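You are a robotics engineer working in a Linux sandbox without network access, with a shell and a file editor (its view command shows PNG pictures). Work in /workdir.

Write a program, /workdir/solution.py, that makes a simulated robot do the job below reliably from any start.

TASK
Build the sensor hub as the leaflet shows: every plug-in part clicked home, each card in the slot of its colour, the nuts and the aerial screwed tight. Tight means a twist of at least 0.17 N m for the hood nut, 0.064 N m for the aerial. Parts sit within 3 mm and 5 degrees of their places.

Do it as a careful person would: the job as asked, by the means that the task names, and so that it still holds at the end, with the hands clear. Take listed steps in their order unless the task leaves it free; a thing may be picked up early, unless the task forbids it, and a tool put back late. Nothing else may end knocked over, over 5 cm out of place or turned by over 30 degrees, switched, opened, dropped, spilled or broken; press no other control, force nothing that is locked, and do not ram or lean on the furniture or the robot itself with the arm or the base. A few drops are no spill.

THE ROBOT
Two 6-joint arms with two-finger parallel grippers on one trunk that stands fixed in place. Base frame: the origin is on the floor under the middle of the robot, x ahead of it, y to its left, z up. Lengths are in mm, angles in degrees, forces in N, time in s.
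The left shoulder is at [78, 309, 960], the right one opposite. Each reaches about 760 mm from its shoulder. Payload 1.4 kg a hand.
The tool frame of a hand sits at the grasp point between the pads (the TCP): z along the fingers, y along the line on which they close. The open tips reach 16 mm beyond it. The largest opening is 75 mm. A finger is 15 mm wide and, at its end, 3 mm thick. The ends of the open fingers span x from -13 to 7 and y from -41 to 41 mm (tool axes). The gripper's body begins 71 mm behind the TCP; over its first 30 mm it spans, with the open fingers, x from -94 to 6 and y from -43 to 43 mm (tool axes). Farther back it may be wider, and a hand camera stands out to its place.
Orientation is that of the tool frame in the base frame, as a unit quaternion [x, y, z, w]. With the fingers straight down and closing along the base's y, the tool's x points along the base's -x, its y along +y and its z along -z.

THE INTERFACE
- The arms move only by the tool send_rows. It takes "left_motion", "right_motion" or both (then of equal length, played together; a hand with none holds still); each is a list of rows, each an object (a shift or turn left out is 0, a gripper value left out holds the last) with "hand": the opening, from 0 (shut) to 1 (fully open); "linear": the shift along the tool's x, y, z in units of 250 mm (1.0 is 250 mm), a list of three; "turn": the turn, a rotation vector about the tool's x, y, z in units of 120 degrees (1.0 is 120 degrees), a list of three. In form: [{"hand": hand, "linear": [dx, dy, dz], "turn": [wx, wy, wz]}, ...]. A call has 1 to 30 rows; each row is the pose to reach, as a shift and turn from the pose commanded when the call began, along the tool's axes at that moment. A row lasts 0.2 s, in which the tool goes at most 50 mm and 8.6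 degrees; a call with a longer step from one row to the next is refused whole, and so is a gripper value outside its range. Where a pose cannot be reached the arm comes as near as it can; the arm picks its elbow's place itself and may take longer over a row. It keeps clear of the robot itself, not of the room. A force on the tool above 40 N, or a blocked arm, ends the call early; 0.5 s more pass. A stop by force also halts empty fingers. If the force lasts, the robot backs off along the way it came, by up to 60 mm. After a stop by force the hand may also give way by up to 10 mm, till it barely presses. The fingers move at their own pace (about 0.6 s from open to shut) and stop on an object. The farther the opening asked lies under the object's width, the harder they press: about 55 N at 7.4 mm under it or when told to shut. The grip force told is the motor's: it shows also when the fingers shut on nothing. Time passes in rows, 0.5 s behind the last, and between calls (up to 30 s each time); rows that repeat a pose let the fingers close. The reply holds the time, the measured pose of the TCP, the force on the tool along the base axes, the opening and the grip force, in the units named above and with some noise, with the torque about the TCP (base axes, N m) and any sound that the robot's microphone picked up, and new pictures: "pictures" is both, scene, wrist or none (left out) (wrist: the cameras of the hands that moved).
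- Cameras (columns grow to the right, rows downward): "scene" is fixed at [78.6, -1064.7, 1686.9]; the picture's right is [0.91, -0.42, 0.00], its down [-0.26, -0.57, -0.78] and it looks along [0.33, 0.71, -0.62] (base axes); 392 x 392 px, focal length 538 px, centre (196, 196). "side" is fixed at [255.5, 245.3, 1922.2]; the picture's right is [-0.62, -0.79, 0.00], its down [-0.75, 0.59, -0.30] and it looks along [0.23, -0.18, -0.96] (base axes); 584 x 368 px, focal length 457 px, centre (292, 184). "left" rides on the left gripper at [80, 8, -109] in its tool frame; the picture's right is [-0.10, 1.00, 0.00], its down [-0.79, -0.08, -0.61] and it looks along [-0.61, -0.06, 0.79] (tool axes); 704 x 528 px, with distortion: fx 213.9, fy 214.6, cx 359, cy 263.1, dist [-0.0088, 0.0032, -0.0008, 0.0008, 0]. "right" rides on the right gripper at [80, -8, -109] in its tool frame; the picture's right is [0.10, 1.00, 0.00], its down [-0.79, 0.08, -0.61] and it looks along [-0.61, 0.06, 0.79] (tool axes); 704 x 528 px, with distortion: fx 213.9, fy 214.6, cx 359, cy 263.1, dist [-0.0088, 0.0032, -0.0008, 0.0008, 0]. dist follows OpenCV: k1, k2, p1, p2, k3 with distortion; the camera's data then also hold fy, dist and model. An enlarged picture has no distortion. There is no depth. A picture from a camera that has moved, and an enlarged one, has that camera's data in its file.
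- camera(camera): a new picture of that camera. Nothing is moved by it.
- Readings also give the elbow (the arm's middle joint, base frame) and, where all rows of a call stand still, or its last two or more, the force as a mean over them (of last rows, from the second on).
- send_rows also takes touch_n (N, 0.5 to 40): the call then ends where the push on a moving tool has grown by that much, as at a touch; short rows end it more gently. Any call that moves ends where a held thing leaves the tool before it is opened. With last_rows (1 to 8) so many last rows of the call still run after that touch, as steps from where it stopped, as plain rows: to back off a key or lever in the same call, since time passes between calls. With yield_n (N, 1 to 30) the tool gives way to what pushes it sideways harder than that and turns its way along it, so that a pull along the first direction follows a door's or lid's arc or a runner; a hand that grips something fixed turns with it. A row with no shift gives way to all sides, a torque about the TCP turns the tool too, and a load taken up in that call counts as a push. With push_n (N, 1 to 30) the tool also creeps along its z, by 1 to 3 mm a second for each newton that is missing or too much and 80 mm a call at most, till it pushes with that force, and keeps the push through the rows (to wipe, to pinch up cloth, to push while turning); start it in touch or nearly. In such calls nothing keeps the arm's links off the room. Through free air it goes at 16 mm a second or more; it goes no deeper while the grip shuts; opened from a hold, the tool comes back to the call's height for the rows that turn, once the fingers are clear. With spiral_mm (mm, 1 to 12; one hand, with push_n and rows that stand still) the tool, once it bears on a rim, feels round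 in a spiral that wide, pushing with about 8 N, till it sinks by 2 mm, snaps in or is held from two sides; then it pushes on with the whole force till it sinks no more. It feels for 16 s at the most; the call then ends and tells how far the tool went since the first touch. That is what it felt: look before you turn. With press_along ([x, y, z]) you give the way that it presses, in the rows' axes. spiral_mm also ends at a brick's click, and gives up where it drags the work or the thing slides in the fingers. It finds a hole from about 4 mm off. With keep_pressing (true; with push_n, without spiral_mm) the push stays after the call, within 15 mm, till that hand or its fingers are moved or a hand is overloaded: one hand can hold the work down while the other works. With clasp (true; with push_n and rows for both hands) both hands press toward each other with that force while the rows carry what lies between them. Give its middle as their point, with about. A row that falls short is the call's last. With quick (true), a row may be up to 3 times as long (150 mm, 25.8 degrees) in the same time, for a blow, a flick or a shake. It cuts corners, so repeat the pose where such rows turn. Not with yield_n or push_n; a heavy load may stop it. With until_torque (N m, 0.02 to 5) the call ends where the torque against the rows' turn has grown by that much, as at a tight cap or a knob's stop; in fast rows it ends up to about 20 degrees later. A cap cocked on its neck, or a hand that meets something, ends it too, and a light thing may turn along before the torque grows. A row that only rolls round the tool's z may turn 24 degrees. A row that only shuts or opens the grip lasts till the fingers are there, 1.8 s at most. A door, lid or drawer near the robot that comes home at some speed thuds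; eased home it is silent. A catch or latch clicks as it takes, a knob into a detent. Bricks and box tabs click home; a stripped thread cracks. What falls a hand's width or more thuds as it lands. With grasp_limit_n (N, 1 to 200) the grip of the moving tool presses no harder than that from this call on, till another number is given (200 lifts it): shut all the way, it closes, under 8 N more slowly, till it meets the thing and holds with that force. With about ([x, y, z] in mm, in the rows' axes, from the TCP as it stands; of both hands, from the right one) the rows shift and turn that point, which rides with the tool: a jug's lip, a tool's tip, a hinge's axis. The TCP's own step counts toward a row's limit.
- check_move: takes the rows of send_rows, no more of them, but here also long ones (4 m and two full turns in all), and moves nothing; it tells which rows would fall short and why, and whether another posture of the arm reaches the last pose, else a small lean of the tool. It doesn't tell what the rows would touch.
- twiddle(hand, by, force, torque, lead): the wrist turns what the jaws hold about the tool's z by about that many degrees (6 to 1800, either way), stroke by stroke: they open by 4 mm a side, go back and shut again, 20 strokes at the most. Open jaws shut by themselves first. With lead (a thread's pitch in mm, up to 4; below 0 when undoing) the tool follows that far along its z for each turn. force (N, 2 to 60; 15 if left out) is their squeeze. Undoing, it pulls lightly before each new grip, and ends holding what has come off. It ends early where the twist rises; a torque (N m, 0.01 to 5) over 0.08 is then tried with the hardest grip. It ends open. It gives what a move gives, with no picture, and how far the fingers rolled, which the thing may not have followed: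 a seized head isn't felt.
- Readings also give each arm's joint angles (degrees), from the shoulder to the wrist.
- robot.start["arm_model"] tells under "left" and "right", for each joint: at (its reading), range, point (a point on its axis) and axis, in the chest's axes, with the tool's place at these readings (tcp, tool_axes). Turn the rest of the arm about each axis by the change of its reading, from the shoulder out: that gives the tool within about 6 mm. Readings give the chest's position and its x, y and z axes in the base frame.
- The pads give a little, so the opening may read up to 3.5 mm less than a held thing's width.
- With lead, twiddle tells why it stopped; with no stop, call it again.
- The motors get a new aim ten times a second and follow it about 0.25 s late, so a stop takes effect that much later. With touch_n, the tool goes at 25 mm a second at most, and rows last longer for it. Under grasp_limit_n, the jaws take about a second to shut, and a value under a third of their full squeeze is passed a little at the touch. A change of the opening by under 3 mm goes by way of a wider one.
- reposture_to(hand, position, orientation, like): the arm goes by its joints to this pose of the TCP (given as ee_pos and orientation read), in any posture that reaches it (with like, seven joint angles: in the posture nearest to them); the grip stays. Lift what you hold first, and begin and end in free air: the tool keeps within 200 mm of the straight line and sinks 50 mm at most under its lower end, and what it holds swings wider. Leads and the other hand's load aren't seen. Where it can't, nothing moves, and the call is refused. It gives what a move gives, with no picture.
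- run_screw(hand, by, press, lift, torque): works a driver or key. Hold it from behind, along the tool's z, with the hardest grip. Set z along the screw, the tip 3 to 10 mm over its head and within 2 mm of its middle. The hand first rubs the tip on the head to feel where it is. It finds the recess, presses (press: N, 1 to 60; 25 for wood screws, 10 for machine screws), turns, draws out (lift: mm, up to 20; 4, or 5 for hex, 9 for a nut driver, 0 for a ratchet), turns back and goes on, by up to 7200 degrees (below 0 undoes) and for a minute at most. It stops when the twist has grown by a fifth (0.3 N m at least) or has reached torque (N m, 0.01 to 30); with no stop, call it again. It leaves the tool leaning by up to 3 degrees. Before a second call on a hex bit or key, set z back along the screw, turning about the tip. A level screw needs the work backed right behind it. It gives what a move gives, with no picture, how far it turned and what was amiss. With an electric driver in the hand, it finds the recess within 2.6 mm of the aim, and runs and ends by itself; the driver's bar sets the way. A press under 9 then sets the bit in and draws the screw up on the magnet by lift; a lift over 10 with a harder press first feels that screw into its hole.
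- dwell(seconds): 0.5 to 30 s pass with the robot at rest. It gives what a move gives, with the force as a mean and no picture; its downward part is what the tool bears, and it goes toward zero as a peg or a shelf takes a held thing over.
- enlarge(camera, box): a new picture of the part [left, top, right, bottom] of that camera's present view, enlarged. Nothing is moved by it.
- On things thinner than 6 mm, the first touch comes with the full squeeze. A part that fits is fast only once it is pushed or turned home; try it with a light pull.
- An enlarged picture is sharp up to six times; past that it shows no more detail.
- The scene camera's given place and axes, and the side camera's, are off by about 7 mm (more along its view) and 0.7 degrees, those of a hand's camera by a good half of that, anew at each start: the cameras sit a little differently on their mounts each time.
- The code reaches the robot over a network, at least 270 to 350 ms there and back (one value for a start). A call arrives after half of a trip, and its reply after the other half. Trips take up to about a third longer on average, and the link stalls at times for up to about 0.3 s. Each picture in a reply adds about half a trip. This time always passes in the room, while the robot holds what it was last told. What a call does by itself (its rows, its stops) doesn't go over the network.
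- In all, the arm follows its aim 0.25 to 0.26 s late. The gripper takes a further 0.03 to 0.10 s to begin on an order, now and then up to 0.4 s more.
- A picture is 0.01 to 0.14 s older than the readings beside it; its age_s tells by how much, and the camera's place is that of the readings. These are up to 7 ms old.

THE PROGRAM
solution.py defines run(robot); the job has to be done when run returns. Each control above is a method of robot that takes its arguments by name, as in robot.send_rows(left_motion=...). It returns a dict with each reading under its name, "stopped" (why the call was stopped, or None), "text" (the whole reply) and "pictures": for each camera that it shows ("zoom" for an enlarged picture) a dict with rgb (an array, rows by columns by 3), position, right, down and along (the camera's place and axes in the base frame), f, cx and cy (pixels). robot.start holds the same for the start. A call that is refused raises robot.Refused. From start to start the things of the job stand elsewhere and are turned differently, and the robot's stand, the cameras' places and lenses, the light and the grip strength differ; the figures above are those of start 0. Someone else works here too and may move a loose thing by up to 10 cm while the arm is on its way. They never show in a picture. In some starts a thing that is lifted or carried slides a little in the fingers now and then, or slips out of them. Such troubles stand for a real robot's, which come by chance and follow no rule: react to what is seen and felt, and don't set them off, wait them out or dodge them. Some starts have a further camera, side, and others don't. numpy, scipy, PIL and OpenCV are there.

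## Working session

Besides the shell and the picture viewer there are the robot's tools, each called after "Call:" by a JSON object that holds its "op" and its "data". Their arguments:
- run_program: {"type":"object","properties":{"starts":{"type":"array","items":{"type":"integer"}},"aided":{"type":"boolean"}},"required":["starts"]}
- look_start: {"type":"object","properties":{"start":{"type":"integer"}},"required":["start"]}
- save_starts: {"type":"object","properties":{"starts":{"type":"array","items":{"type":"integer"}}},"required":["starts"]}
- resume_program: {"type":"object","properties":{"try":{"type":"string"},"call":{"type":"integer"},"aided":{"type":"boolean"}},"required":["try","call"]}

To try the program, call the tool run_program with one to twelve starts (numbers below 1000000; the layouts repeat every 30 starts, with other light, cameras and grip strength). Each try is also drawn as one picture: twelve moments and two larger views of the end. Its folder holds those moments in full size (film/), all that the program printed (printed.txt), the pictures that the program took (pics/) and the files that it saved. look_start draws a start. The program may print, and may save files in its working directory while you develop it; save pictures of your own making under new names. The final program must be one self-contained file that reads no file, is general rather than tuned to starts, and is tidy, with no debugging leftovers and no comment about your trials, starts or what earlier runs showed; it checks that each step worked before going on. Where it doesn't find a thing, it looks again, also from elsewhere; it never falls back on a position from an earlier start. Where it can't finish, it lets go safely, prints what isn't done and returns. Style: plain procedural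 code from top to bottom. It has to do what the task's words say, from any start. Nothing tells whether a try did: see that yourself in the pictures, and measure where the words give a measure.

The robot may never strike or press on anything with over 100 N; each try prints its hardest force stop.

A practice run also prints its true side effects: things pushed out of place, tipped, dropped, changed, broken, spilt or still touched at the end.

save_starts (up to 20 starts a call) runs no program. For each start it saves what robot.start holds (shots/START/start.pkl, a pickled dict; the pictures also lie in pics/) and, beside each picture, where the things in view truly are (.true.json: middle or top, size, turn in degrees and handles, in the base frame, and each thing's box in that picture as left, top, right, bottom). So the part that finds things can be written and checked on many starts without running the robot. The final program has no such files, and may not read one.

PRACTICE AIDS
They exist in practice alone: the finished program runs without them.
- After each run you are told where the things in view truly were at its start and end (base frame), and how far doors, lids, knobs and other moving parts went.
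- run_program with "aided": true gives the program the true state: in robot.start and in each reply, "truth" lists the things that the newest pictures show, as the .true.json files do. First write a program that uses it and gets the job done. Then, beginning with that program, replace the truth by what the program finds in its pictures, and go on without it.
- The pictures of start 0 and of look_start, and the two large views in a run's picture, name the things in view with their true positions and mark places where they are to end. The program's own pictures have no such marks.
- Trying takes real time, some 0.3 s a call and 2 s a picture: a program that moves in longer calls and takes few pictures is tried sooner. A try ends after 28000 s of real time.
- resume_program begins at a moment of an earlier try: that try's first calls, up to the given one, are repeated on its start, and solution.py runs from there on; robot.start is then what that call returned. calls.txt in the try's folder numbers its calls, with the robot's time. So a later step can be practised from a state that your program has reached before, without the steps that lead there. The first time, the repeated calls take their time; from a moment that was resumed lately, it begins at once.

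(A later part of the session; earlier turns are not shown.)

```bash
cd /workdir; cat tools/lg.sh; for s in 279 288 280 273 284; do echo == $s; grep -n -E "draw_nearer|feel_bench" runs/026_start$s/log.txt | grep -v feel_bench | cut -c1-170 | head -20; done
```

```text
#!/bin/bash
# lg.sh run a b [v]: log lines of calls a..b, short
awk -v a=$2 -v b=$3 -F'[][]' '$2>=a && $2<=b' /workdir/runs/${1/_/_start}/log.txt | grep -v "CHECKP\|None stops so far\|set_aside None\|confirm -> .* True\|viewpoint -> True" | if [ -z "$4" ]; then grep -v "see p.* ok\|settle -> True\|close_on -> True\|recog.* no "; else cat; fi | sed 's/  */ /g; s/\[ /[/g; s/\. / /g; s/\.\]/]/g; s/ yaw / y/g; s/ lean / l/g; s/ | stop.*//; s/; the commanded pose.*//' | cut -c1-${W:-150}
== 279
152:[144] t273 draw_nearer flex [725.4  -6.  740. ] yaw -63.4 lean 0.1
153:[144] t273   draw_nearer -> False True [725.4  -6.  740. ] yaw -63.4 lean 0.1
154:[144] t273 draw_nearer terminal [ 747.2 -122.2  740. ] yaw -177.8 lean 0.0
155:[144] t273   draw_nearer -> False True [ 747.2 -122.2  740. ] yaw -177.8 lean 0.0
157:[144] t273 draw_nearer flex [725.4  -6.  740. ] yaw -63.4 lean 0.1
158:[144] t273   draw_nearer -> False True [725.4  -6.  740. ] yaw -63.4 lean 0.1
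159:[144] t273 draw_nearer terminal [ 747.2 -122.2  740. ] yaw -177.8 lean 0.0
160:[144] t273   draw_nearer -> False True [ 747.2 -122.2  740. ] yaw -177.8 lean 0.0
161:[144] t273 draw_nearer fuse [736.9 171.4 740. ] yaw 174.0 lean 0.0
169:[155] t309   draw_nearer -> True True [726.2 173.9 753. ] yaw 172.2 lean 90.0
170:[155] t309 draw_nearer nut [703.5 250.1 740. ] yaw -2.5 lean 0.1
179:[164] t329   draw_nearer -> True True [708.8 254.5 740. ] yaw -9.0 lean 0.0
== 288
159:[151] t268 draw_nearer terminal [699.1 -13.7 740. ] yaw -176.6 lean 0.0
167:[162] t304   draw_nearer -> True True [690.3 -16.  751. ] yaw -176.7 lean 90.0
169:[162] t304 draw_nearer terminal [690.3 -16.  751. ] yaw -176.7 lean 90.0
177:[173] t336   draw_nearer -> True True [659.4 -24.  740. ] yaw -154.9 lean 0.0
178:[173] t336 draw_nearer fuse [691.2  57.1 740. ] yaw -32.0 lean 0.0
186:[183] t364   draw_nearer -> True True [692.6  57.9 740. ] yaw 147.1 lean 0.0
187:[183] t364 draw_nearer nut [687.6 -73.8 740. ] yaw 9.1 lean 0.0
196:[195] t394   draw_nearer -> True True [688.5 -77.8 740. ] yaw 12.7 lean 0.1
197:[195] t394 draw_nearer fuse [695.7 127.6 740. ] yaw 118.8 lean 0.0
205:[206] t421   draw_nearer -> True True [690.1 126.2 745.1] yaw -71.7 lean 90.0
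== 280
177:[171] t321 draw_nearer blue [650.9  -5.5 738.2] yaw -3.3 lean 81.6
185:[182] t357   draw_nearer -> True True [642.6  -1.2 739.9] yaw -0.6 lean 81.8
202:[196] t390 draw_nearer flex [637.  -71.2 740. ] yaw 6.8 lean 0.1
203:[196] t390   draw_nearer -> False True [637.  -71.2 740. ] yaw 6.8 lean 0.1
204:[196] t390 draw_nearer flex [ 678.5 -320.4  739.9] yaw 61.5 lean 0.1
205:[196] t390   draw_nearer -> False True [ 678.5 -320.4  739.9] yaw 61.5 lean 0.1
206:[196] t390 draw_nearer flex [ 673.  -239.2  740. ] yaw -81.5 lean 0.1
207:[196] t390   draw_nearer -> False True [ 673.  -239.2  740. ] yaw -81.5 lean 0.1
== 273
162:[155] t287 draw_nearer fuse [664.6 126.7 740. ] yaw -78.6 lean 0.0
170:[165] t320   draw_nearer -> True True [656.1 126.4 745.1] yaw -87.0 lean 90.0
171:[165] t320 draw_nearer nut [ 658.6 -131.8  740. ] yaw 28.4 lean 0.1
179:[175] t347   draw_nearer -> True True [ 658.9 -129.5  740. ] yaw -1.9 lean 0.0
== 284
240:[236] t460 draw_nearer relay [681.4 312.7 740. ] yaw 172.9 lean 0.0
248:[247] t490   draw_nearer -> True True [675.1 314.4 747.4] yaw 175.7 lean 90.0
```

```bash
cd /workdir; cat dev/dbg.py; cat src/i_find.py
```

```text
# ---------------------------------------------------------------- DEV
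import pickle, time, os, traceback, json
np.set_printoptions(precision=2, suppress=True, linewidth=220)
DBG = {'n': 0, 'pic': 0, 'log': None, 'calls': []}
def log(*a):
    if DBG['log'] is None: DBG['log'] = open('log.txt', 'w')
    print(f"[{DBG['n']}]", *a, file=DBG['log'], flush=True)
def extra(r):
    return ' | '.join(l for l in r['text'].split('\n') if (not l.startswith(('left', 'right', 'time', 'chest')) or 'hand out' in l) and 'of its own' not in l)
_call = call
class TimeUp(BaseException): pass
def call(name, **kw):
    if now() > DBG.get('cap', 1e9): DBG['cap'] = 1e9; raise TimeUp()
    try: r = _call(name, **kw)
    except Exception as e:
        DBG['n'] += 1; log('REFUSED', name, str(e)[:200]); raise
    DBG['n'] += 1; DBG['r'] = r if 'left_ee_pos' in r else DBG.get('r')
    DBG['calls'].append((name, {k: v for k, v in kw.items() if not k.endswith('motion')}, {k: v for k, v in r.items() if k not in ('pictures', 'text')}, {h: dict(q=ARMS[h]['q'], aim=ARMS[h].get('aim')) for h in HANDS}))
    if extra(r) or r.get('stopped'): log('   >', name, r.get('stopped'), extra(r))
    return r
_enlarged = enlarged
def enlarged(hand, corners):
    p = _enlarged(hand, corners); p['n'] = DBG['n']
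    cv2.imwrite(f"p{p['n']:04d}.jpg", p['rgb'][..., ::-1], [cv2.IMWRITE_JPEG_QUALITY, 96, cv2.IMWRITE_JPEG_SAMPLING_FACTOR, cv2.IMWRITE_JPEG_SAMPLING_FACTOR_444])
    pickle.dump({**{k: v for k, v in p.items() if k != 'rgb'}, 'fits': [], 'arms': {h: (ARMS[h]['q'], ARMS[h]['width']) for h in HANDS}}, open(f"p{p['n']:04d}.pkl", 'wb'))
    return p
_fit = fit
def fit(picture, shape, guess, spread, others=(), search=12, start=None):
    r = _fit(picture, shape, guess, spread, others, search, start); DBG['fit'] = (guess, spread, others, search, r); return r
_fit.last = None
_correct = correct
def correct(rates, residual, noise, gate):
    DBG['chi'] = residual @ np.linalg.inv(rates @ WORLD['spread'] @ rates.T + noise) @ residual
    return _correct(rates, residual, noise, gate)
def kind_of(shape): return next((k for k, s in SHAPES.items() if s is shape), None)
_measure = measure
def measure(picture, shape, function, slots, others, *a, **k):
    DBG['chi'] = -1; t = time.process_time(); ok = _measure(picture, shape, function, slots, others, *a, **k)
    guess, spread, others, search, (pose, share, found, noise) = DBG['fit']
    log(f"   see p{picture.get('n')} {picture['hand'][0]} {kind_of(shape)} {'ok' if ok else 'NO'} sh {share:.2f} chi {DBG['chi']:.0f} srch {search:.0f} d", twist(inv(guess) @ pose).round(1), 'sd', np.sqrt(np.diag(noise)).round(1), f'{time.process_time() - t:.1f}s')
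    name = f"p{picture.get('n', 0):04d}.pkl"
    if os.path.exists(name):
        d = pickle.load(open(name, 'rb')); d['fits'].append(dict(kind=kind_of(shape), guess=guess, spread=spread, search=search, pose=pose, share=share, ok=ok, others=[(kind_of(s), T, len(s)) for s, T in others])); pickle.dump(d, open(name, 'wb'))
    return ok
def checkpoint(name):
    pickle.dump(({k: v for k, v in WORLD.items() if k != 'robot'}, ARMS, THINGS, DBG['n']), open(f'ck_{name}.pkl', 'wb')); pickle.dump([j['done'] for j in JOBS], open(f'jobs_{name}.pkl', 'wb')); log('CHECKPOINT', name, DBG['n'])
def restore(robot, path):
    w, a, t, DBG['n'] = pickle.load(open(path, 'rb')); WORLD.update(w, robot=robot); ARMS.update({h: {'stuck': np.zeros(6), **v} for h, v in a.items()}); THINGS[:] = t
    for j, d in zip(JOBS, pickle.load(open(path.replace('ck_', 'jobs_'), 'rb'))): j['done'] = d
_recognise = recognise
def recognise(picture, thing, poses):
    t = time.process_time(); ok = _recognise(picture, thing, poses)
    log(f"  recog p{picture.get('n')} {thing['kind']} {len(poses)} {'YES' if ok else 'no'}", *([place_of(thing).round(), round(yaw_of(pose_of(thing))), round(lean_of(pose_of(thing)))] if ok else [p[:3, 3].round() for p in poses[:1]]), f'{time.process_time() - t:.1f}s')
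    name = f"p{picture.get('n', 0):04d}.pkl"; d = pickle.load(open(name, 'rb'))
    d.setdefault('recog', []).append(dict(kind=thing['kind'], poses=poses, ok=ok, camera=camera_pose(picture['hand'], picture['q']))); pickle.dump(d, open(name, 'wb'))
    return ok
def force(hand):
    r = DBG['r']; return np.array(r.get(hand + '_mean force', r[hand + '_contact_force']))
def run(robot):
    try: main(robot)
    except TimeUp: log('TIME UP'); print('TIME UP; done:', *[j['kind'] for j in JOBS if j['done']])
    except Exception: log(traceback.format_exc()); print("CRASH", traceback.format_exc()[-90:])
    finally: pickle.dump(DBG['calls'], open('calls.pkl', 'wb')); checkpoint('end')
def now(): return DBG['r']['time'] if DBG.get('r') else 0
def traced(name, before=None, after=None):
    g = globals()[name]
    def f(*a, **k):
        if before: log(f't{now():.0f} {name}', before(*a, **k))
        r = g(*a, **k)
        if after: log(f't{now():.0f}   {name} ->', after(r, *a, **k))
        return r
    globals()[name] = f
def pz(P): return f'{P[:3, 3].round(1)} yaw {yaw_of(P):.1f} lean {lean_of(P):.1f}'
def rel(job, thing): return twist(inv(goal_of(job)) @ pose_of(thing)).round(1)
traced('pick', lambda h, t, g: f"{h} {t['kind']} {g['use']} w{g['width']:.0f} open{g['opening']:.0f} tilt{180 - lean_of(pose_of(t) @ g['pose']):.0f} at {pz(pose_of(t))} q{joints_for(h, pose_of(t) @ g['pose']).round()}", lambda r, h, t, g: f"{r} width {ARMS[h]['width']}")
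traced('put_down', lambda h, s: f"{h} {pz(s)}")
traced('close_on', None, lambda r, h, t, g: f"{r} width {ARMS[h]['width']} of {g['width']:.1f}")
traced('hand_over', lambda h, j: h, lambda r, *a: r)
traced('confirm', None, lambda r, h, t: f"{t['kind']} {r}")
traced('lose', lambda t: f"{t['kind']} {place_of(t).round()}")
traced('drag', lambda w: f"{pz(pose_of(the('chassis')))} to {pz(w[-1])}", lambda r, w: pz(pose_of(the('chassis'))))
traced('line_up', lambda h, j, t: f"{h} {j['kind']} goal {pz(goal_of(j))}", lambda r, h, j, t: f"{r} {rel(j, ARMS[h]['held']) if ARMS[h]['held'] else ''} q{ARMS[h]['q'].round()}")
traced('settle', None, lambda r, h, p, w, t, point=None, *a: f"{vec(*miss_of(h, p, p[:3, 3] if point is None else point)).round(1)} F{force(h).round()}")
traced('bear', None, lambda r, h, p, point, *a: f"{vec(*miss_of(h, p, point)).round(1)} F{force(h).round()}")
traced('tuck_in', lambda h, j, t, c: f"{c} from {rel(j, ARMS[h]['held'])}", lambda r, h, j, *a: f"{rel(j, ARMS[h]['held'])} F{force(h).round()}")
traced('lower_in', None, lambda r, h, j, *a: f"{rel(j, ARMS[h]['held'])}")
traced('has_entered', None, lambda r, hs, j, t: f"{j['kind']} {r} {rel(j, t)}")
traced('push_home', None, lambda r, h, j, *a: f"{r} {rel(j, ARMS[h]['held']) if ARMS[h]['held'] else 'let go'}")
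traced('grip_anew', None, lambda r, h: f"{r} width {ARMS[h]['width']}")
traced('draw_nearer', lambda t: f"{t['kind']} {pz(pose_of(t))}", lambda r, t: f"{r} {t['found']} {pz(pose_of(t))}")
traced('check_board', lambda: 'begin', lambda r: f"{JOBS[0]['done']}")
_stays_on = stays_on
def stays_on(hand):
    global play
    inner, seen = play, [tool_pose(hand)[2, 3]]
    def play(*a, **k): r = inner(*a, **k); seen.append(tool_pose(hand)[2, 3]); return r
    try: r = _stays_on(hand)
    finally: play = inner
    log(f"t{now():.0f} stays_on {r}", (np.array(seen) - seen[0]).round(1)); log(f"NOTE rise{seen[1] - seen[0]:.1f}"); return r
_feel_bench = feel_bench
def feel_bench(hand, pose):
    z = tool_pose(hand, joints_for(hand, pose))[2, 3]; q = joints_for(hand, pose); DBG['chi'] = -1
    r = _feel_bench(hand, pose)
    log(f"t{now():.0f} feel_bench {r} dz {tool_pose(hand, q)[2, 3] - z:.1f} chi {DBG['chi']:.1f}"); return r
traced('screw_home', lambda h, j: f"range {turning_range(h, goal_of(j), inv(own_pose(ARMS[h]['held'])))[[0, -1]]}", lambda r, h, j: f"{r}")
traced('twist_of', None, lambda r, h: f"{r:.2f} lag {(ARMS[h]['aim'] - resting(h)).round(1)} F{force(h).round()} T{DBG['r'][h + '_wrist_torque']} z {tool_pose(h)[:3, 3].round(1)} w {ARMS[h]['width']} g {DBG['r'][h + '_grasp_force']}")
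traced('do_job', lambda j: f"===== {j['kind']} {j['pose'][:2, 3]}", lambda r, j: f"{j['kind']} DONE={j['done']} cpu {time.process_time():.0f}")
traced('set_aside', lambda h: ARMS[h]['held'] and ARMS[h]['held']['kind'])
traced('viewpoint', None, lambda r, *a, **k: r is not None)
def start_no(): return int(os.getcwd().split('start')[-1].split('_')[0])
def do_jobs(kinds=None):
    for i, job in enumerate(JOBS):
        if not job['done'] and (kinds is None or job['kind'] in kinds):
            attempt(do_job, job); checkpoint(f'j{i:02d}')
    for hand in HANDS: park(hand)
    print('t', round(now()), 'cpu', round(time.process_time()), 'not:', *[j['kind'] for j in JOBS if not j['done'] and (kinds is None or j['kind'] in kinds)])
_is_caught = is_caught
def is_caught(hand, job):
    global play
    inner, seen = play, [rel(job, ARMS[hand]['held'])[:3]]
    def play(*a, **k): r = inner(*a, **k); seen.append(rel(job, ARMS[hand]['held'])[:3]); return r
    try: r = _is_caught(hand, job)
    finally: play = inner
    log(f"t{now():.0f} is_caught {r} span {norm((seen[1] - seen[2])[:2]):.1f}", *seen); log(f"NOTE tug{norm((seen[1] - seen[2])[:2]):.1f}h{seen[-1][2]:.1f}"); return r


# ---------------------------------------------------------------- finding the things

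# Per material: the range of hue (degrees), of saturation, and of brightness against the table's.
LOOKS = {'pcb': (135, 175, 0.3, 1, 0.1, 3), 'hood': (195, 235, 0.3, 1, 0.1, 3), 'gold': (33, 58, 0.45, 1, 0.35, 3),
         'blue': (200, 235, 0.4, 1, 0.25, 3), 'yellow': (33, 62, 0.27, 1, 0.45, 3), 'red': (-18, 10, 0.25, 1, 0.25, 3),
         'orange': (11, 36, 0.45, 1, 0.35, 3), 'purple': (-105, -60, 0.25, 1, 0.2, 3), 'green': (100, 148, 0.28, 1, 0.25, 3),
         'cream': (25, 70, 0.11, 0.45, 0.55, 3), 'black': (-180, 360, 0, 0.45, 0, 0.6)}
MAIN = {'board': 'pcb', 'hood': 'hood', 'relay': 'orange', 'fuse': 'purple', 'terminal': 'green', 'flex': 'cream',
        'aerial': 'black', 'nut': 'black', **{colour: colour for colour in CARDS}}
BIG = ('chassis', 'board', 'hood')
RAISED = {'board': 5, 'aerial': 3}
WIDE = (152, 0, 566, 310.5)
SURVEY = [(480, 50, 960, -15, 24), (330, 50, 975, -20, 2), (350, 260, 975, -5, -2), (530, 270, 960, -5, 22),
          (500, 470, 960, 10, 20), (350, 490, 975, 15, 1)]
SECOND_SURVEY = [(430, -40, 980, -50, 15), (300, 130, 960, 30, -10), (330, 400, 960, -40, -5), (560, 130, 920, 10, 35),
                 (580, 380, 920, -25, 35), (330, 600, 960, -10, 0)]
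GRID = np.stack(np.meshgrid(np.arange(150, 950, 4.0), np.arange(-800, 800, 4.0), [TABLE], indexing='ij'), -1)[:, :, 0]


def grounded(kind, pose):
    """A thing's pose, turned like another, in which it touches the table."""
    pose = shift(*-apply(pose, MIDDLES[kind] * (1, 1, 0))) @ pose
    return shift(0, 0, TABLE - apply(pose, CORNERS[kind])[:, 2].min()) @ pose


def resting_poses(kind):
    """The ways in which a thing can rest on the table, upright first."""
    turns = [turn(0, 0, 0)]
    if kind in CARDS:
        turns += [turn(0, side * angle, 0) for angle in (81, 62, 40, 100, 135) for side in (-1, 1)] + [turn(180, 0, 0)]
    elif kind in ('nut', 'aerial'):
        turns += [turn(0, 90, 0)]
    elif kind in SOCKETS:
        turns += [turn(0, 90, 0), turn(0, -90, 0), turn(-90, 0, 0), turn(90, 0, 0), turn(180, 0, 0)]
    return [grounded(kind, pose) for pose in turns]


def on_level(picture, pixels, height, view=None):
    """Where the rays through the pixels meet a level plane."""
    camera = camera_pose(picture['hand'], picture['q']) if view is None else inv(view)
    ray = rays(picture, pixels) @ camera[:3, :3].T
    return camera[:3, 3] + ray * (height - camera[2, 3]) / np.minimum(ray[..., 2:], -0.05)


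def pixels_of(picture, points):
    return project(picture, apply(inv(camera_pose(picture['hand'], picture['q'])), points))


def hues(picture):
    """Hue, saturation and brightness, with the table's colour taken as a grey of brightness 1."""
    image = cv2.GaussianBlur(np.asarray(picture['rgb'], np.float32), (0, 0), 0.8)
    spots = pixels_of(picture, GRID[55:150:2, 90:330:2])
    inside = in_frame(picture, spots)
    table = np.median(sample(image, spots)[inside] if inside.sum() > 20 else image.reshape(-1, 3), 0)
    return cv2.cvtColor(image / table.astype(np.float32), cv2.COLOR_RGB2HSV)


def blobs(colours, material):
    """The convex hulls of the patches that have a material's colour."""
    low, high, pale, deep, dark, light = LOOKS[material]
    hue, saturation, brightness = np.moveaxis(colours, -1, 0)
    mask = ((hue - low) % 360 < high - low) & (saturation >= pale) & (saturation <= deep) & (brightness > dark) & (brightness < light)
    mask = cv2.morphologyEx(mask.astype(np.uint8), cv2.MORPH_OPEN, np.ones((2, 2), np.uint8))
    mask = cv2.morphologyEx(mask, cv2.MORPH_CLOSE, np.ones((3, 3), np.uint8))
    return [cv2.convexHull(c).astype(np.float32)[:, 0] for c in cv2.findContours(mask, cv2.RETR_EXTERNAL, cv2.CHAIN_APPROX_SIMPLE)[0]
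            if cv2.contourArea(c) > 12]


def centroid(polygon):
    moments = cv2.moments(polygon)
    return vec(moments['m10'], moments['m01']) / max(moments['m00'], 1e-6)


def stands_free(colours, hull):
    """Whether mostly bare table lies round a patch."""
    middle = centroid(hull)
    ring = np.concatenate([np.linspace(a, b, int(norm(a - b) / 2) + 1) for a, b in zip(hull, np.roll(hull, 1, 0))])
    _, saturation, brightness = sample(colours, (ring + 6 * unit(ring - middle))[None])[0].T
    return ((saturation < 0.1) & (brightness > 0.6)).mean() > 0.4


def covering(picture, view, points, pose, hull):
    """Shifts a pose on its level till its points' outline lies on a patch. Gives how well they overlap, and the pose."""
    height, width = picture['rgb'].shape[:2]
    border, area = np.float32([(0, 0), (width, 0), (width, height), (0, height)]), cv2.contourArea(hull)
    middle = apply(pose, points.mean(0))
    target = on_level(picture, centroid(hull), middle[2], view)
    pose = shift(*target - middle) @ pose
    for _ in range(3):
        drawn = cv2.convexHull(project(picture, apply(view @ pose, points)).astype(np.float32))
        shown, part = cv2.intersectConvexConvex(drawn, border)
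        if shown < 0.6 * cv2.contourArea(drawn) or not 0.3 < shown / area < 3:
            return -1 * (not 0.15 < shown / area < 6), pose
        pose = shift(*target - on_level(picture, centroid(part), middle[2], view)) @ pose
    common = cv2.intersectConvexConvex(part, hull)[0]
    return common / (area + shown - common), pose


def silhouette_poses(picture, kind, hull):
    """The resting poses in which a thing's main colour best covers a patch."""
    points = np.concatenate([body['points'] for body in SHAPES[kind] if MATERIALS[body['material']] == MAIN[kind]])
    view, options = inv(camera_pose(picture['hand'], picture['q'])), []
    for number, rest in enumerate(resting_poses(kind)):
        rest = shift(0, 0, RAISED.get(kind, 0)) @ rest
        if covering(picture, view, points, rest, hull)[0] >= 0:
            yaws = range(0, 1 if kind in ('nut', 'aerial') and number == 0 else 360, 12)
            ranked = [covering(picture, view, points, turn(0, 0, yaw) @ rest, hull) for yaw in yaws]
            peaks = maximum_filter1d([overlap for overlap, _ in ranked], 5, mode='wrap')
            options += [(overlap + 0.15 * (number == 0 and kind not in CARDS), overlap, pose)
                        for (overlap, pose), peak in zip(ranked, peaks) if overlap == peak > 0.55]
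    options = [option[1:] for option in sorted(options, key=lambda option: -option[0])[:12]]
    if kind in CARDS:
        for step in (12, 12, 8, 8, 4, 4):
            tips = [shift(*MIDDLES[kind]) @ turn(*step * way) @ shift(*-MIDDLES[kind]) for way in np.vstack([np.eye(3), -np.eye(3)])]
            options = [max([option] + [covering(picture, view, points, option[1] @ tip, hull) for tip in tips], key=first) for option in options]
    return [pose for _, pose in options]


def standoff_poses(picture, colours):
    """The chassis's poses that put most of its brass standoffs on brass-coloured spots."""
    spots = np.array([on_level(picture, centroid(hull), TABLE + PLATE + 5)[:2] @ (1, 1j) for hull in blobs(colours, 'gold')
                      if cv2.contourArea(hull) < 500])
    pattern, options = np.array(STANDOFFS) @ (1, 1j), []
    for (a, b), (c, d) in itertools.product(itertools.combinations(spots, 2), itertools.permutations(pattern, 2)):
        if abs(c - d) > 100 and abs(abs(a - b) / abs(c - d) - 1) < 0.12:
            rate = (b - a) / (d - c)
            misses = np.abs((a + rate * (pattern - c))[:, None] - spots).min(1)
            middle = a - rate * c
            options.append((np.clip(misses, 0, 12).sum(), upright(middle.real, middle.imag, TABLE, np.degrees(np.angle(rate)))))
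    best = [pose for miss, pose in sorted(options, key=first)[:1] if miss < 42]
    return best + [pose @ turn(0, 0, 180) for pose in best]


def slot_poses(picture, colours):
    """The board's poses that put its blue, yellow and red slots on a row of patches of these colours."""
    spots = [[on_level(picture, centroid(hull), TABLE + 14)[:2] @ (1, 1j) for hull in blobs(colours, colour)
              if cv2.contourArea(hull) > 200] for colour in CARDS]
    rows = [(abs(abs(red - blue) - 56) + abs(blue + red - 2 * yellow), (blue + yellow + red) / 3, red - blue)
            for blue, yellow, red in itertools.product(*spots)]
    return [upright(middle.real, middle.imag, TABLE + 12, np.degrees(np.angle(way)) + extra) @ inv(shift(*PLACES['yellow'][0], 0))
            for miss, middle, way in sorted(rows, key=first)[:1] if miss < 25 for extra in (0, -8, 8)]


def looseness(kind):
    """How far a thing that rests somewhere may be from one of its resting poses."""
    return vec(10, 10, 4, 10, 10, 10) if kind in CARDS + ('board',) else vec(10, 10, 2, 2, 2, 10) if kind == 'aerial' \
        else vec(10, 10, 0.4, 0.3, 0.3, 10)


def best_match(picture, thing, poses):
    """Fits a thing to a picture from each of the poses. Gives the best fit's score, its pose as seen, and where it began."""
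    kind, others, fits = thing['kind'], scenery(picture, thing), [(0, None, None)]
    camera, rates = linearised(lambda: camera_pose(picture['hand'], picture['q']), SLOTS[picture['hand']])
    doubt = np.sqrt(np.diag(rates @ WORLD['spread'] @ rates.T))
    slack = np.hypot(looseness(kind), vec(0, 0, 3 + doubt[:3].max(), *[1.5 + doubt[3:].max()] * 2, 0))
    for pose in poses:
        axes, guess = np.kron(np.eye(2), pose[:3, :3]), inv(camera) @ pose
        search = (20 if kind in BIG else 8) * picture['f'] / guess[2, 3]
        seen, share, _, _ = fit(picture, SHAPES[kind], guess, axes.T @ np.diag(slack ** 2) @ axes, others, search)
        fits.append((support(picture, SHAPES[kind], seen, others) * (share > 0.6), seen, pose))
    return max(fits, key=first)


def recognise(picture, thing, poses):
    """Adopts the best of the fits from these poses, if it is a good one. A plug or nut is tried standing first."""
    kind = thing['kind']
    standing = [pose for pose in poses if lean_of(pose) < 1 or kind in CARDS]
    score, seen, rest = best_match(picture, thing, standing)
    if score < 12 and len(standing) < len(poses) and 'bench' in WORLD:
        lying = best_match(picture, thing, [pose for pose in poses if lean_of(pose) >= 1])
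        score, seen, rest = lying if lying[0] > 1.5 * max(score, 10) else (score, seen, rest)
    if score < 8:
        return False
    if thing['found']:
        return register(picture, thing, 0.6, 40, seen)
    pose = camera_pose(picture['hand'], picture['q']) @ seen
    middle = apply(pose, MIDDLES[kind])
    if kind not in CARDS + ('board',):
        pose = upright(*middle, yaw_of(pose @ inv(rest))) @ shift(*-apply(rest, MIDDLES[kind])) @ rest
    level = middle[2] + TABLE + RAISED.get(kind, 0) - apply(pose, CORNERS[kind])[:, 2].min()
    pose = shift(*on_level(picture, pixels_of(picture, middle), level) - middle) @ pose
    if any(norm(apply(pose, MIDDLES[kind]) - place_of(other)) < 20 for other in things_of(kind) if other['found']):
        return False
    set_pose(thing, pose, looseness(kind) * (3, 3, 1, 1, 1, 1))
    thing['found'] = register(picture, thing, 0.6, 30, seen)
    return thing['found']


def corners_of(thing):
    return apply(pose_of(thing), CORNERS[thing['kind']])


def big_poses(picture, colours, kind):
    if kind == 'chassis':
        return standoff_poses(picture, colours)
    hulls = sorted(blobs(colours, MAIN[kind]), key=cv2.contourArea)[-2:]
    return slot_poses(picture, colours) * (kind == 'board') + [pose for hull in hulls for pose in silhouette_poses(picture, kind, hull)[:4]]


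def shows_bare(picture, colours, thing):
    """Whether a picture shows nothing but bare table where a thing should be."""
    pixels = pixels_of(picture, place_of(thing) + 7 * np.array(list(itertools.product((-1, 0, 1), repeat=3))))
    _, saturation, brightness = sample(colours, pixels[None])[0].T
    return (in_frame(picture, pixels) & (saturation < 0.08) & (np.abs(brightness - 1) < 0.25)).all()


def discover(hand):
    """Looks over what the hand's camera sees, and takes a closer look at whatever may be a missing thing."""
    picture = enlarged(hand, WIDE)
    colours = hues(picture)
    for thing in sorted(things_of(*BIG), key=lambda thing: not thing['found']):
        if not thing['found'] or (in_frame(picture, pixels_of(picture, corners_of(thing))).mean() > 0.7
                                  and not register(picture, thing, 0.65, 30) and not thing['hand']):
            recognise(picture, thing, big_poses(picture, colours, thing['kind']))
    if the('chassis')['found']:
        WORLD.setdefault('back', place_of(the('chassis'))[0] + 240)
    for thing in known():
        if thing['kind'] not in BIG and not thing['home'] and not thing['hand'] and shows_bare(picture, colours, thing):
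            lose(thing)
    for kind in [kind for kind in MAIN if kind not in BIG]:
        for hull in blobs(colours, MAIN[kind]):
            missing = [thing for thing in things_of(kind) if not thing['found']]
            place = on_level(picture, centroid(hull), TABLE + (6 if kind in CARDS + ('flex',) else MIDDLES[kind][2]))
            if (missing and place[0] < WORLD.get('back', 750) and in_frame(picture, hull).all() and stands_free(colours, hull)
                    and all(norm((place_of(other) - place)[:2]) > 14 for other in known() if other['kind'] not in BIG)
                    and np.isinf(cast(picture, scenery(picture), centroid(hull)[None])[0][0])
                    and (poses := silhouette_poses(picture, kind, hull))
                    and not recognise(snap(hand, apply(poses[0], CORNERS[kind]), 15), missing[0], poses)):
                WORLD['suspects'].append((kind, place))
    return picture


def confirm(hand, thing):
    """Takes a close look at a loose thing, to see that it is still there and which way round. Else it counts as lost."""
    picture, pose, middle = snap(hand, corners_of(thing), 18), pose_of(thing), shift(*MIDDLES[thing['kind']])
    score, seen, _ = best_match(picture, thing, [pose])
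    if thing['kind'] not in SYMMETRY:
        rival, turned, other = best_match(picture, thing, [pose @ middle @ turn(0, 0, 180) @ inv(middle)])
        if rival > max(1.05 * score + 2, 8):
            set_pose(thing, other, looseness(thing['kind']))
            score, seen = rival, turned
    if score > 5 and not register(picture, thing, 0.55, 25, seen):
        loosen(thing, looseness(thing['kind']))
        score *= register(picture, thing, 0.55, 40, seen)
    if score <= 5:
        lose(thing)
    return thing['found']


def lose(thing):
    WORLD['suspects'].append((thing['kind'], place_of(thing)))
    if thing['hand']:
        ARMS[thing['hand']]['held'] = None
    thing.update(found=False, hand=None, home=None)


def survey(done, views=SURVEY):
    """Looks over the bench from one place after another, until done() holds. Gives the pictures."""
    pictures = []
    for hand, side in SIDE.items():
        for number, (x, y, z, yaw, tilt) in enumerate(views):
            if ARMS[hand]['held'] is None and not done():
                travel(hand, shift(x, side * y, z) @ pointing(side * yaw, tilt), 25 if number == 2 else 75)
                if number in (1, 2):
                    find_fingers(hand)
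                pictures.append(discover(hand))
    return pictures


def look_round(kinds, done):
    """Looks from two sides at the places where things of these kinds were last seen or may have been glimpsed."""
    suspects, visited = [place for kind, place in WORLD['suspects'][::-1] if kind in kinds], []
    WORLD['suspects'] = [suspect for suspect in WORLD['suspects'] if suspect[0] not in kinds]
    for place in suspects:
        if len(visited) < 4 and all(norm((place - other)[:2]) > 60 for other in visited):
            visited.append(place)
            hand = 'left' if place[1] > 0 else 'right'
            outward = np.degrees(np.arctan2(*(place - shoulder(hand)[:3, 3])[1::-1]))
            for aside in (-35, 35):
                pose = None if done() or ARMS[hand]['held'] else viewpoint(hand, vec(*place[:2], TABLE), 290, 25, outward + aside)
                if pose is not None:
                    travel(hand, pose, 75)
                    discover(hand)


def search(kind):
    """Looks for a loose thing of a kind, from more and more places. Tells whether one is known then."""
    def done():
        return any(thing['found'] and not thing['home'] for thing in things_of(kind))
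    for views in ([], SURVEY, SECOND_SURVEY):
        survey(done, views)
        look_round([kind], done)
    return done()


# ---------------------------------------------------------------- room on the bench

def cells_of(points):
    cells = np.rint((points[..., :2] - GRID[0, 0, :2]) / 4).astype(int)
    return np.clip(cells[..., 0], 0, GRID.shape[0] - 1), np.clip(cells[..., 1], 0, GRID.shape[1] - 1)


def footprints(outlines):
    """The cells of the grid that lie under any of some sets of points."""
    mask = np.zeros(GRID.shape[:2], np.uint8)
    for points in outlines:
        cv2.fillConvexPoly(mask, cv2.convexHull(np.stack(cells_of(points)[::-1], 1).astype(np.int32)), 1)
    return mask > 0


def distance_from(mask):
    return 4 * cv2.distanceTransform((~mask).astype(np.uint8), cv2.DIST_L2, 5)


def map_table(pictures):
    """Finds the cells of the grid where the bench would be bare, were all parts taken away."""
    bare, busy = np.zeros((2,) + GRID.shape[:2])
    for picture in pictures:
        colours, pixels = hues(picture), pixels_of(picture, GRID)
        light = cv2.GaussianBlur(np.log(colours[..., 2] + 0.05), (0, 0), 0.8)
        edges = cv2.morphologyEx(light, cv2.MORPH_GRADIENT, np.ones((3, 3), np.uint8))
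        odd = cv2.dilate(((edges > 0.09) | (colours[..., 1] > 0.15) | (colours[..., 2] < 0.5)).astype(np.uint8), np.ones((3, 3), np.uint8))
        hidden = np.zeros(odd.shape, np.uint8)
        for shape, pose in scenery(picture):
            for body in shape:
                corners = apply(pose, body['points'])
                if corners[:, 2].min() > 5:
                    cv2.fillConvexPoly(hidden, cv2.convexHull(project(picture, corners).astype(np.int32)), 1)
        seen = in_frame(picture, pixels) & (sample(cv2.dilate(hidden, np.ones((19, 19), np.uint8)), pixels) == 0)
        bare += seen & (sample(odd, pixels) == 0)
        busy += seen & (sample(odd, pixels) > 0)
    parts = distance_from(footprints(corners_of(thing) for thing in known() if thing['kind'] not in RAISED))
    hub = distance_from(footprints(corners_of(thing) for thing in known() if thing['kind'] in ('chassis', 'hood')))
    free = (bare > 1.5 * busy) | ((parts < 35) & (busy == 0)) | (hub < 10)
    _, labels, sizes, _ = cv2.connectedComponentsWithStats((~free).astype(np.uint8))
    free |= (sizes[labels, cv2.CC_STAT_AREA] < 70) & (parts < 45)
    for thing in known():
        if thing['kind'] in RAISED:
            free &= distance_from(footprints([corners_of(thing)])) > (12 if thing['kind'] == 'board' else 28)
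    labels = cv2.connectedComponents((distance_from(~free) > 6).astype(np.uint8), connectivity=4)[1]
    WORLD['bench'] = distance_from(labels == np.bincount(labels[(hub < 100) & (labels > 0)]).argmax()) < 6
```

```bash
cd /workdir; W=170 tools/lg.sh 026_280 171 182 v; echo; W=170 tools/lg.sh 026_288 151 195 v | grep -v recog; cat tools/raw.py
```

```text
[171] see p171 r chassis ok sh 0.79 chi 4 srch 21 d [1.3 -0.2 -2 -0.3 -0.2 -0.2] sd [0.8 0.5 0.9 0.2 0.1 0.1] 0.4s
[171] t321 drag -> [415.9 -14.9 739.8] y-88.4 l0.1
[171] t321 draw_nearer blue [650.9 -5.5 738.2] y-3.3 l81.6
[174] see p174 l blue ok sh 0.92 chi 4 srch 6 d [0.2 2.6 -0.5 -1.1 -0.2 1.2] sd [1.7 0.6 1 0.7 0.8 0.8] 0.1s
[177] t347 settle -> [0.1 1.5 0.6] F[0 0 1]
[178] t351 bear -> [4.4 3.4 1.5] F[0 0 3]
[180] t357 lose blue [581 38 742]
[182] see p182 l blue ok sh 0.96 chi 0 srch 6 d [1.9 0 2 0 -0 -0 ] sd [2 0.3 2.1 0.8 0.8 0.8] 0.1s
[182] recog p182 blue 12 YES [664 -1 743] -1 82 1.2s
[182] t357 draw_nearer -> True True [642.6 -1.2 739.9] y-0.6 l81.8
[182] t357 pick left blue rough w34 open50 tilt52 at [642.6 -1.2 739.9] y-0.6 l81.8 q[25 78 42 8 86 -6]

[151] see p151 r chassis ok sh 0.77 chi 6 srch 22 d [0.8 0.6 -2.7 0 0.2 -0.2] sd [1 0.5 0.7 0.2 0.2 0.1] 0.4s
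[151] t268 drag -> [422.2 1.6 739.8] y-91.1 l0.0
[151] t268 draw_nearer terminal [699.1 -13.7 740 ] y-176.6 l0.0
[154] see p154 r terminal ok sh 0.95 chi 2 srch 6 d [-4.9 4.7 -5.1 1 -0.5 -0.7] sd [3.5 2.7 4.3 3.3 3.3 3.3] 0.1s
[157] t294 settle -> [0.5 1.2 0.7] F[2 0 0]
[158] t298 bear -> [1.5 0.1 0.4] F[-6 -2 5]
[160] t304 lose terminal [591 -26 749]
[162] see p162 r terminal ok sh 0.92 chi 1 srch 6 d [4.8 2.6 -6.8 0 -0.1 1.1] sd [4.5 2.4 6.1 3.3 3.3 3.3] 0.1s
[162] t304 draw_nearer -> True True [690.3 -16 751 ] y-176.7 l90.0
[162] t304 draw_nearer terminal [690.3 -16 751 ] y-176.7 l90.0
[165] see p165 r terminal ok sh 0.95 chi 2 srch 6 d [6 -3.5 -0.4 -1.3 -1.1 0 ] sd [5.4 3.8 1.8 3.5 3.5 3.5] 0.1s
[168] t328 settle -> [1 -1.1 0.8] F[2 2 -1]
[169] t330 bear -> [3 1.4 0.8] F[-5 -2 5]
[171] t336 lose terminal [580 -61 751]
[173] see p173 r terminal ok sh 0.64 chi 2 srch 6 d [-7.5 -4 -7 -0.3 -1.3 0 ] sd [6 3 5.1 3.5 3.5 3.5] 0.1s
[173] t336 draw_nearer -> True True [659.4 -24 740 ] y-154.9 l0.0
[173] t336 draw_nearer fuse [691.2 57.1 740 ] y-32.0 l0.0
[176] see p176 l fuse ok sh 0.76 chi 0 srch 6 d [0.9 1.5 -2.3 1.1 0.7 0.5] sd [1.2 3.7 4.6 3.1 3.1 3.1] 0.0s
[178] t354 settle -> [1 0.1 0.3] F[2 -0 -0]
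[179] t358 bear -> [2.8 1.9 1.2] F[-1 0 5]
[181] t364 lose fuse [586 64 749]
[183] see p183 l fuse ok sh 0.86 chi 1 srch 6 d [-3 -4.1 -3.4 -0.3 -0.1 0 ] sd [3.8 5.1 4.3 3.2 3.2 3.2] 0.1s
[183] t364 draw_nearer -> True True [692.6 57.9 740 ] y147.1 l0.0
[183] t364 draw_nearer nut [687.6 -73.8 740 ] y9.1 l0.0
[186] see p186 r nut ok sh 0.79 chi 20 srch 6 d [-0.4 -5.9 1.9 1.1 -1.9 10.5] sd [3.5 1.4 4.6 2.7 2.7 2.8] 0.1s
[188] t381 settle -> [0.3 -1.2 0.5] F[-5 -4 2]
[189] t384 bear -> [5.3 2.2 2.2] F[-1 -1 4]
[191] t389 lose nut [611 -75 747]
[195] see p195 r nut ok sh 0.88 chi 8 srch 6 d [-11.9 1.9 7.9 -2 -5.5 10 ] sd [8.8 3.1 7.1 2.8 2.8 3.4] 0.0s
[195] t394 draw_nearer -> True True [688.5 -77.8 740 ] y12.7 l0.1
[195] t394 draw_nearer fuse [695.7 127.6 740 ] y118.8 l0.0
# raw.py run l|r a b: readings of the calls a..b
import pickle,sys,re,numpy as np
np.set_printoptions(suppress=True,linewidth=200)
c=pickle.load(open('/workdir/runs/%s/calls.pkl'%sys.argv[1].replace('_','_start'),'rb')); h={'l':'left','r':'right'}[sys.argv[2]]
for n in range(int(sys.argv[3]),int(sys.argv[4])+1):
    name,arg,rep,ex=c[n-1]
    if name=='enlarge': continue
    print(re.sub(r' +',' ',f"{n} {name[:4]} t{rep['time']:.0f} {np.round(rep[h+'_ee_pos'],1)} F{np.round(rep[h+'_contact_force']).astype(int)} Tz{rep[h+'_wrist_torque'][2]} w{rep[h+'_grip_width']} g{rep[h+'_grasp_force']:.0f} q6 {ex[h]['q'][5]:.1f} lag {ex[h]['aim'][5]-ex[h]['q'][5]:.1f} {(rep['stopped'] or '')[11:50]}"))
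```

```bash
cd /workdir; W=190 tools/lg.sh 026_272 184 272 | grep -v "see p.* NO" | head -50; echo; W=190 tools/lg.sh 026_289 405 482 | grep -v "see p.* NO"| head -50
```

```text
[186] t350 drag -> [416.8 -19.7 739.8] y-92.1 l0.1
[186] t350 do_job ===== hood [0 24]
[186] t350 check_board begin
[186] t350 check_board -> False
[186] t350 pick right hood fit w56 open72 tilt60 at [728.3 -294 739.8] y-45.1 l0.2 q[-8 70 47 13 47 -32]
[189] t367 lose hood [728 -294 780]
[189] t367 confirm -> hood False
[190] t367 pick -> False width 72.5
[192] recog p192 hood 2 YES [730 -291 780] -45 0 0.4s
[192] t373 pick right hood fit w56 open72 tilt60 at [730.5 -290.7 740.1] y-45.2 l0.3 q[-7 69 47 12 48 -31]
[195] t382 settle -> [0.6 -0 0.2] F[4 -0 0]
[196] t382 feel_bench False dz 0.0 chi -1.0
[197] t384 settle -> [0.3 1.3 0.3] F[0 0 0]
[199] t387 pick -> True width 55.7
[199] t387 line_up right hood goal [441.3 -20.2 758.3] y-92.1 l0.1
[200] > send_rows stopped in row 17 (right hand): the held thing left the tool
[202] t395 lose hood [448 -17 911]
[202] t395 line_up -> [] q[51 12 113 1 135 36]
[202] t395 check_board begin
[202] t395 check_board -> False
[225] recog p225 board 2 YES [651 428 763] -85 1 0.9s
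[270] t519 do_job -> hood DONE=False cpu 102
[270] t519 do_job ===== nut [-125 0]
[270] t519 do_job -> nut DONE=False cpu 102
[270] t519 do_job ===== nut [125 0]
[270] t519 do_job -> nut DONE=False cpu 102
[270] t519 do_job ===== aerial [75 0]
[270] t519 do_job -> aerial DONE=False cpu 102

[405] t809 twist_of -> 0.01 lag [0.4 1.4 -0.1 -0.6 -0.7 -0.5] F[-2 2 2] T[0.0, 0.15, -0.02] z [486.9 81.9 843 ] w 22.2 g 30.9
[406] t810 twist_of -> 0.38 lag [0.3 1.8 -0.8 0.2 -0.5 -2.6] F[-2 2 1] T[0.03, -0.01, 0.34] z [486.4 81.4 843 ] w 22.2 g 30.6
[407] t812 screw_home -> True
[409] t815 do_job -> nut DONE=True cpu 117
[409] t815 do_job ===== nut [125 0]
[481] t966 do_job -> nut DONE=False cpu 160
[481] t966 do_job ===== aerial [75 0]
[481] t966 pick right aerial fit w15 open31 tilt3 at [434.7 -399.6 742.4] y0.8 l0.9 q[-13 46 90 40 88 -14]
```

```bash
cd /workdir; W=190 tools/lg.sh 026_272 188 192 v | head; W=150 tools/lg.sh 026_272 200 271 v | grep -E "hood" | head -20; python3 tools/raw.py 026_272 r 196 203; echo;  W=150 tools/lg.sh 026_289 0 482 v | grep -E "nut" | grep -v "see p.* ok" | head -40
```

```text
[189] t367 lose hood [728 -294 780]
[189] t367 confirm -> hood False
[190] recog p190 hood 0 no 0.1s
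[190] t367 pick -> False width 72.5
[192] see p192 r hood ok sh 0.90 chi 3 srch 6 d [-1.9 -1.6 1.9 -0.2 -0.7 0 ] sd [0.9 0.7 0.9 0.2 0.2 0.2] 0.1s
[192] recog p192 hood 2 YES [730 -291 780] -45 0 0.4s
[192] t373 pick right hood fit w56 open72 tilt60 at [730.5 -290.7 740.1] y-45.2 l0.3 q[-7 69 47 12 48 -31]
[202] t395 lose hood [448 -17 911]
[204] recog p204 hood 2 no [655 -264 740] 0.3s
[206] recog p206 hood 0 no 0.0s
[210] recog p210 hood 2 no [633 -299 740] 0.4s
[213] recog p213 hood 0 no 0.1s
[216] recog p216 hood 0 no 0.1s
[218] recog p218 hood 0 no 0.0s
[220] recog p220 hood 0 no 0.1s
[222] recog p222 hood 0 no 0.1s
[225] recog p225 hood 2 no [633 -240 740] 0.3s
[228] recog p228 hood 4 no [630 -284 740] 0.6s
[231] recog p231 hood 0 no 0.0s
[233] recog p233 hood 0 no 0.0s
[235] recog p235 hood 0 no 0.0s
[237] recog p237 hood 0 no 0.0s
[240] recog p240 hood 0 no 0.0s
[243] recog p243 hood 0 no 0.0s
[246] recog p246 hood 0 no 0.1s
[248] recog p248 hood 0 no 0.1s
[250] recog p250 hood 0 no 0.0s
197 send t384 [ 724.2 -296.2 836.3] F[0 0 0] Tz-0.02 w72.1 g0 q6 -32.0 lag -0.3 
198 send t386 [ 724.5 -296.7 833.2] F[ 3 -1 3] Tz-0.05 w55.7 g58 q6 -32.0 lag -0.3 
199 send t387 [ 722.7 -296. 872.4] F[ 4 0 -4] Tz-0.04 w55.7 g58 q6 -32.0 lag -0.0 
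200 send t392 [ 574.7 -96. 1013.1] F[ 0 -2 1] Tz0.08 w0.0 g43 q6 2.7 lag 33.6 row 17 (right hand): the held thing lef
201 repo t393 [ 581.8 -96. 1028.6] F[0 0 1] Tz-0.03 w0.0 g43 q6 2.7 lag -0.0 
202 send t395 [425.7 -5.1 972.8] F[2 3 0] Tz0.02 w0.0 g42 q6 36.1 lag 0.1 
203 send t398 [405.6 0.1 914.8] F[ 1 -1 1] Tz-0.02 w74.6 g0 q6 34.2 lag -0.0 

[17] recog p17 nut 3 YES [467 79 747] 17 0 0.2s
[21] recog p21 nut 3 YES [508 -27 747] -3 0 0.4s
[136] t247 pick left nut fit w24 open40 tilt0 at [471.5 80.5 740 ] y16.6 l0.0 q[24 53 79 45 91 100]
[169] t316 pick right nut rough w24 open40 tilt20 at [505 -26 740] y-2.8 l0.1 q[32 60 64 35 90 5]
[305] t593 do_job ===== nut [-125 0]
[305] t593 pick left nut fit w24 open40 tilt4 at [490.5 170.7 740 ] y30.0 l0.1 q[15 54 76 43 94 45]
[314] t612 line_up left nut goal [487.5 82.5 823.2] y-90.7 l0.1
[333] see p333 r nut NO sh 0.53 chi 21 srch 20 d [1.9 0.8 -1.9 0.2 2.3 -0.2] sd [8.9 12.9 6 4.5 4.2 5.8] 0.2s
[333] t643 has_entered -> nut True [-0.1 0.4 6.5 -1.5 -0.4 174.1]
[409] t815 do_job -> nut DONE=True cpu 117
[409] t815 do_job ===== nut [125 0]
[420] recog p420 nut 5 no [700 486 740] 0.5s
[459] recog p459 nut 2 no [670 25 752] 0.4s
[481] t966 do_job -> nut DONE=False cpu 160
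```

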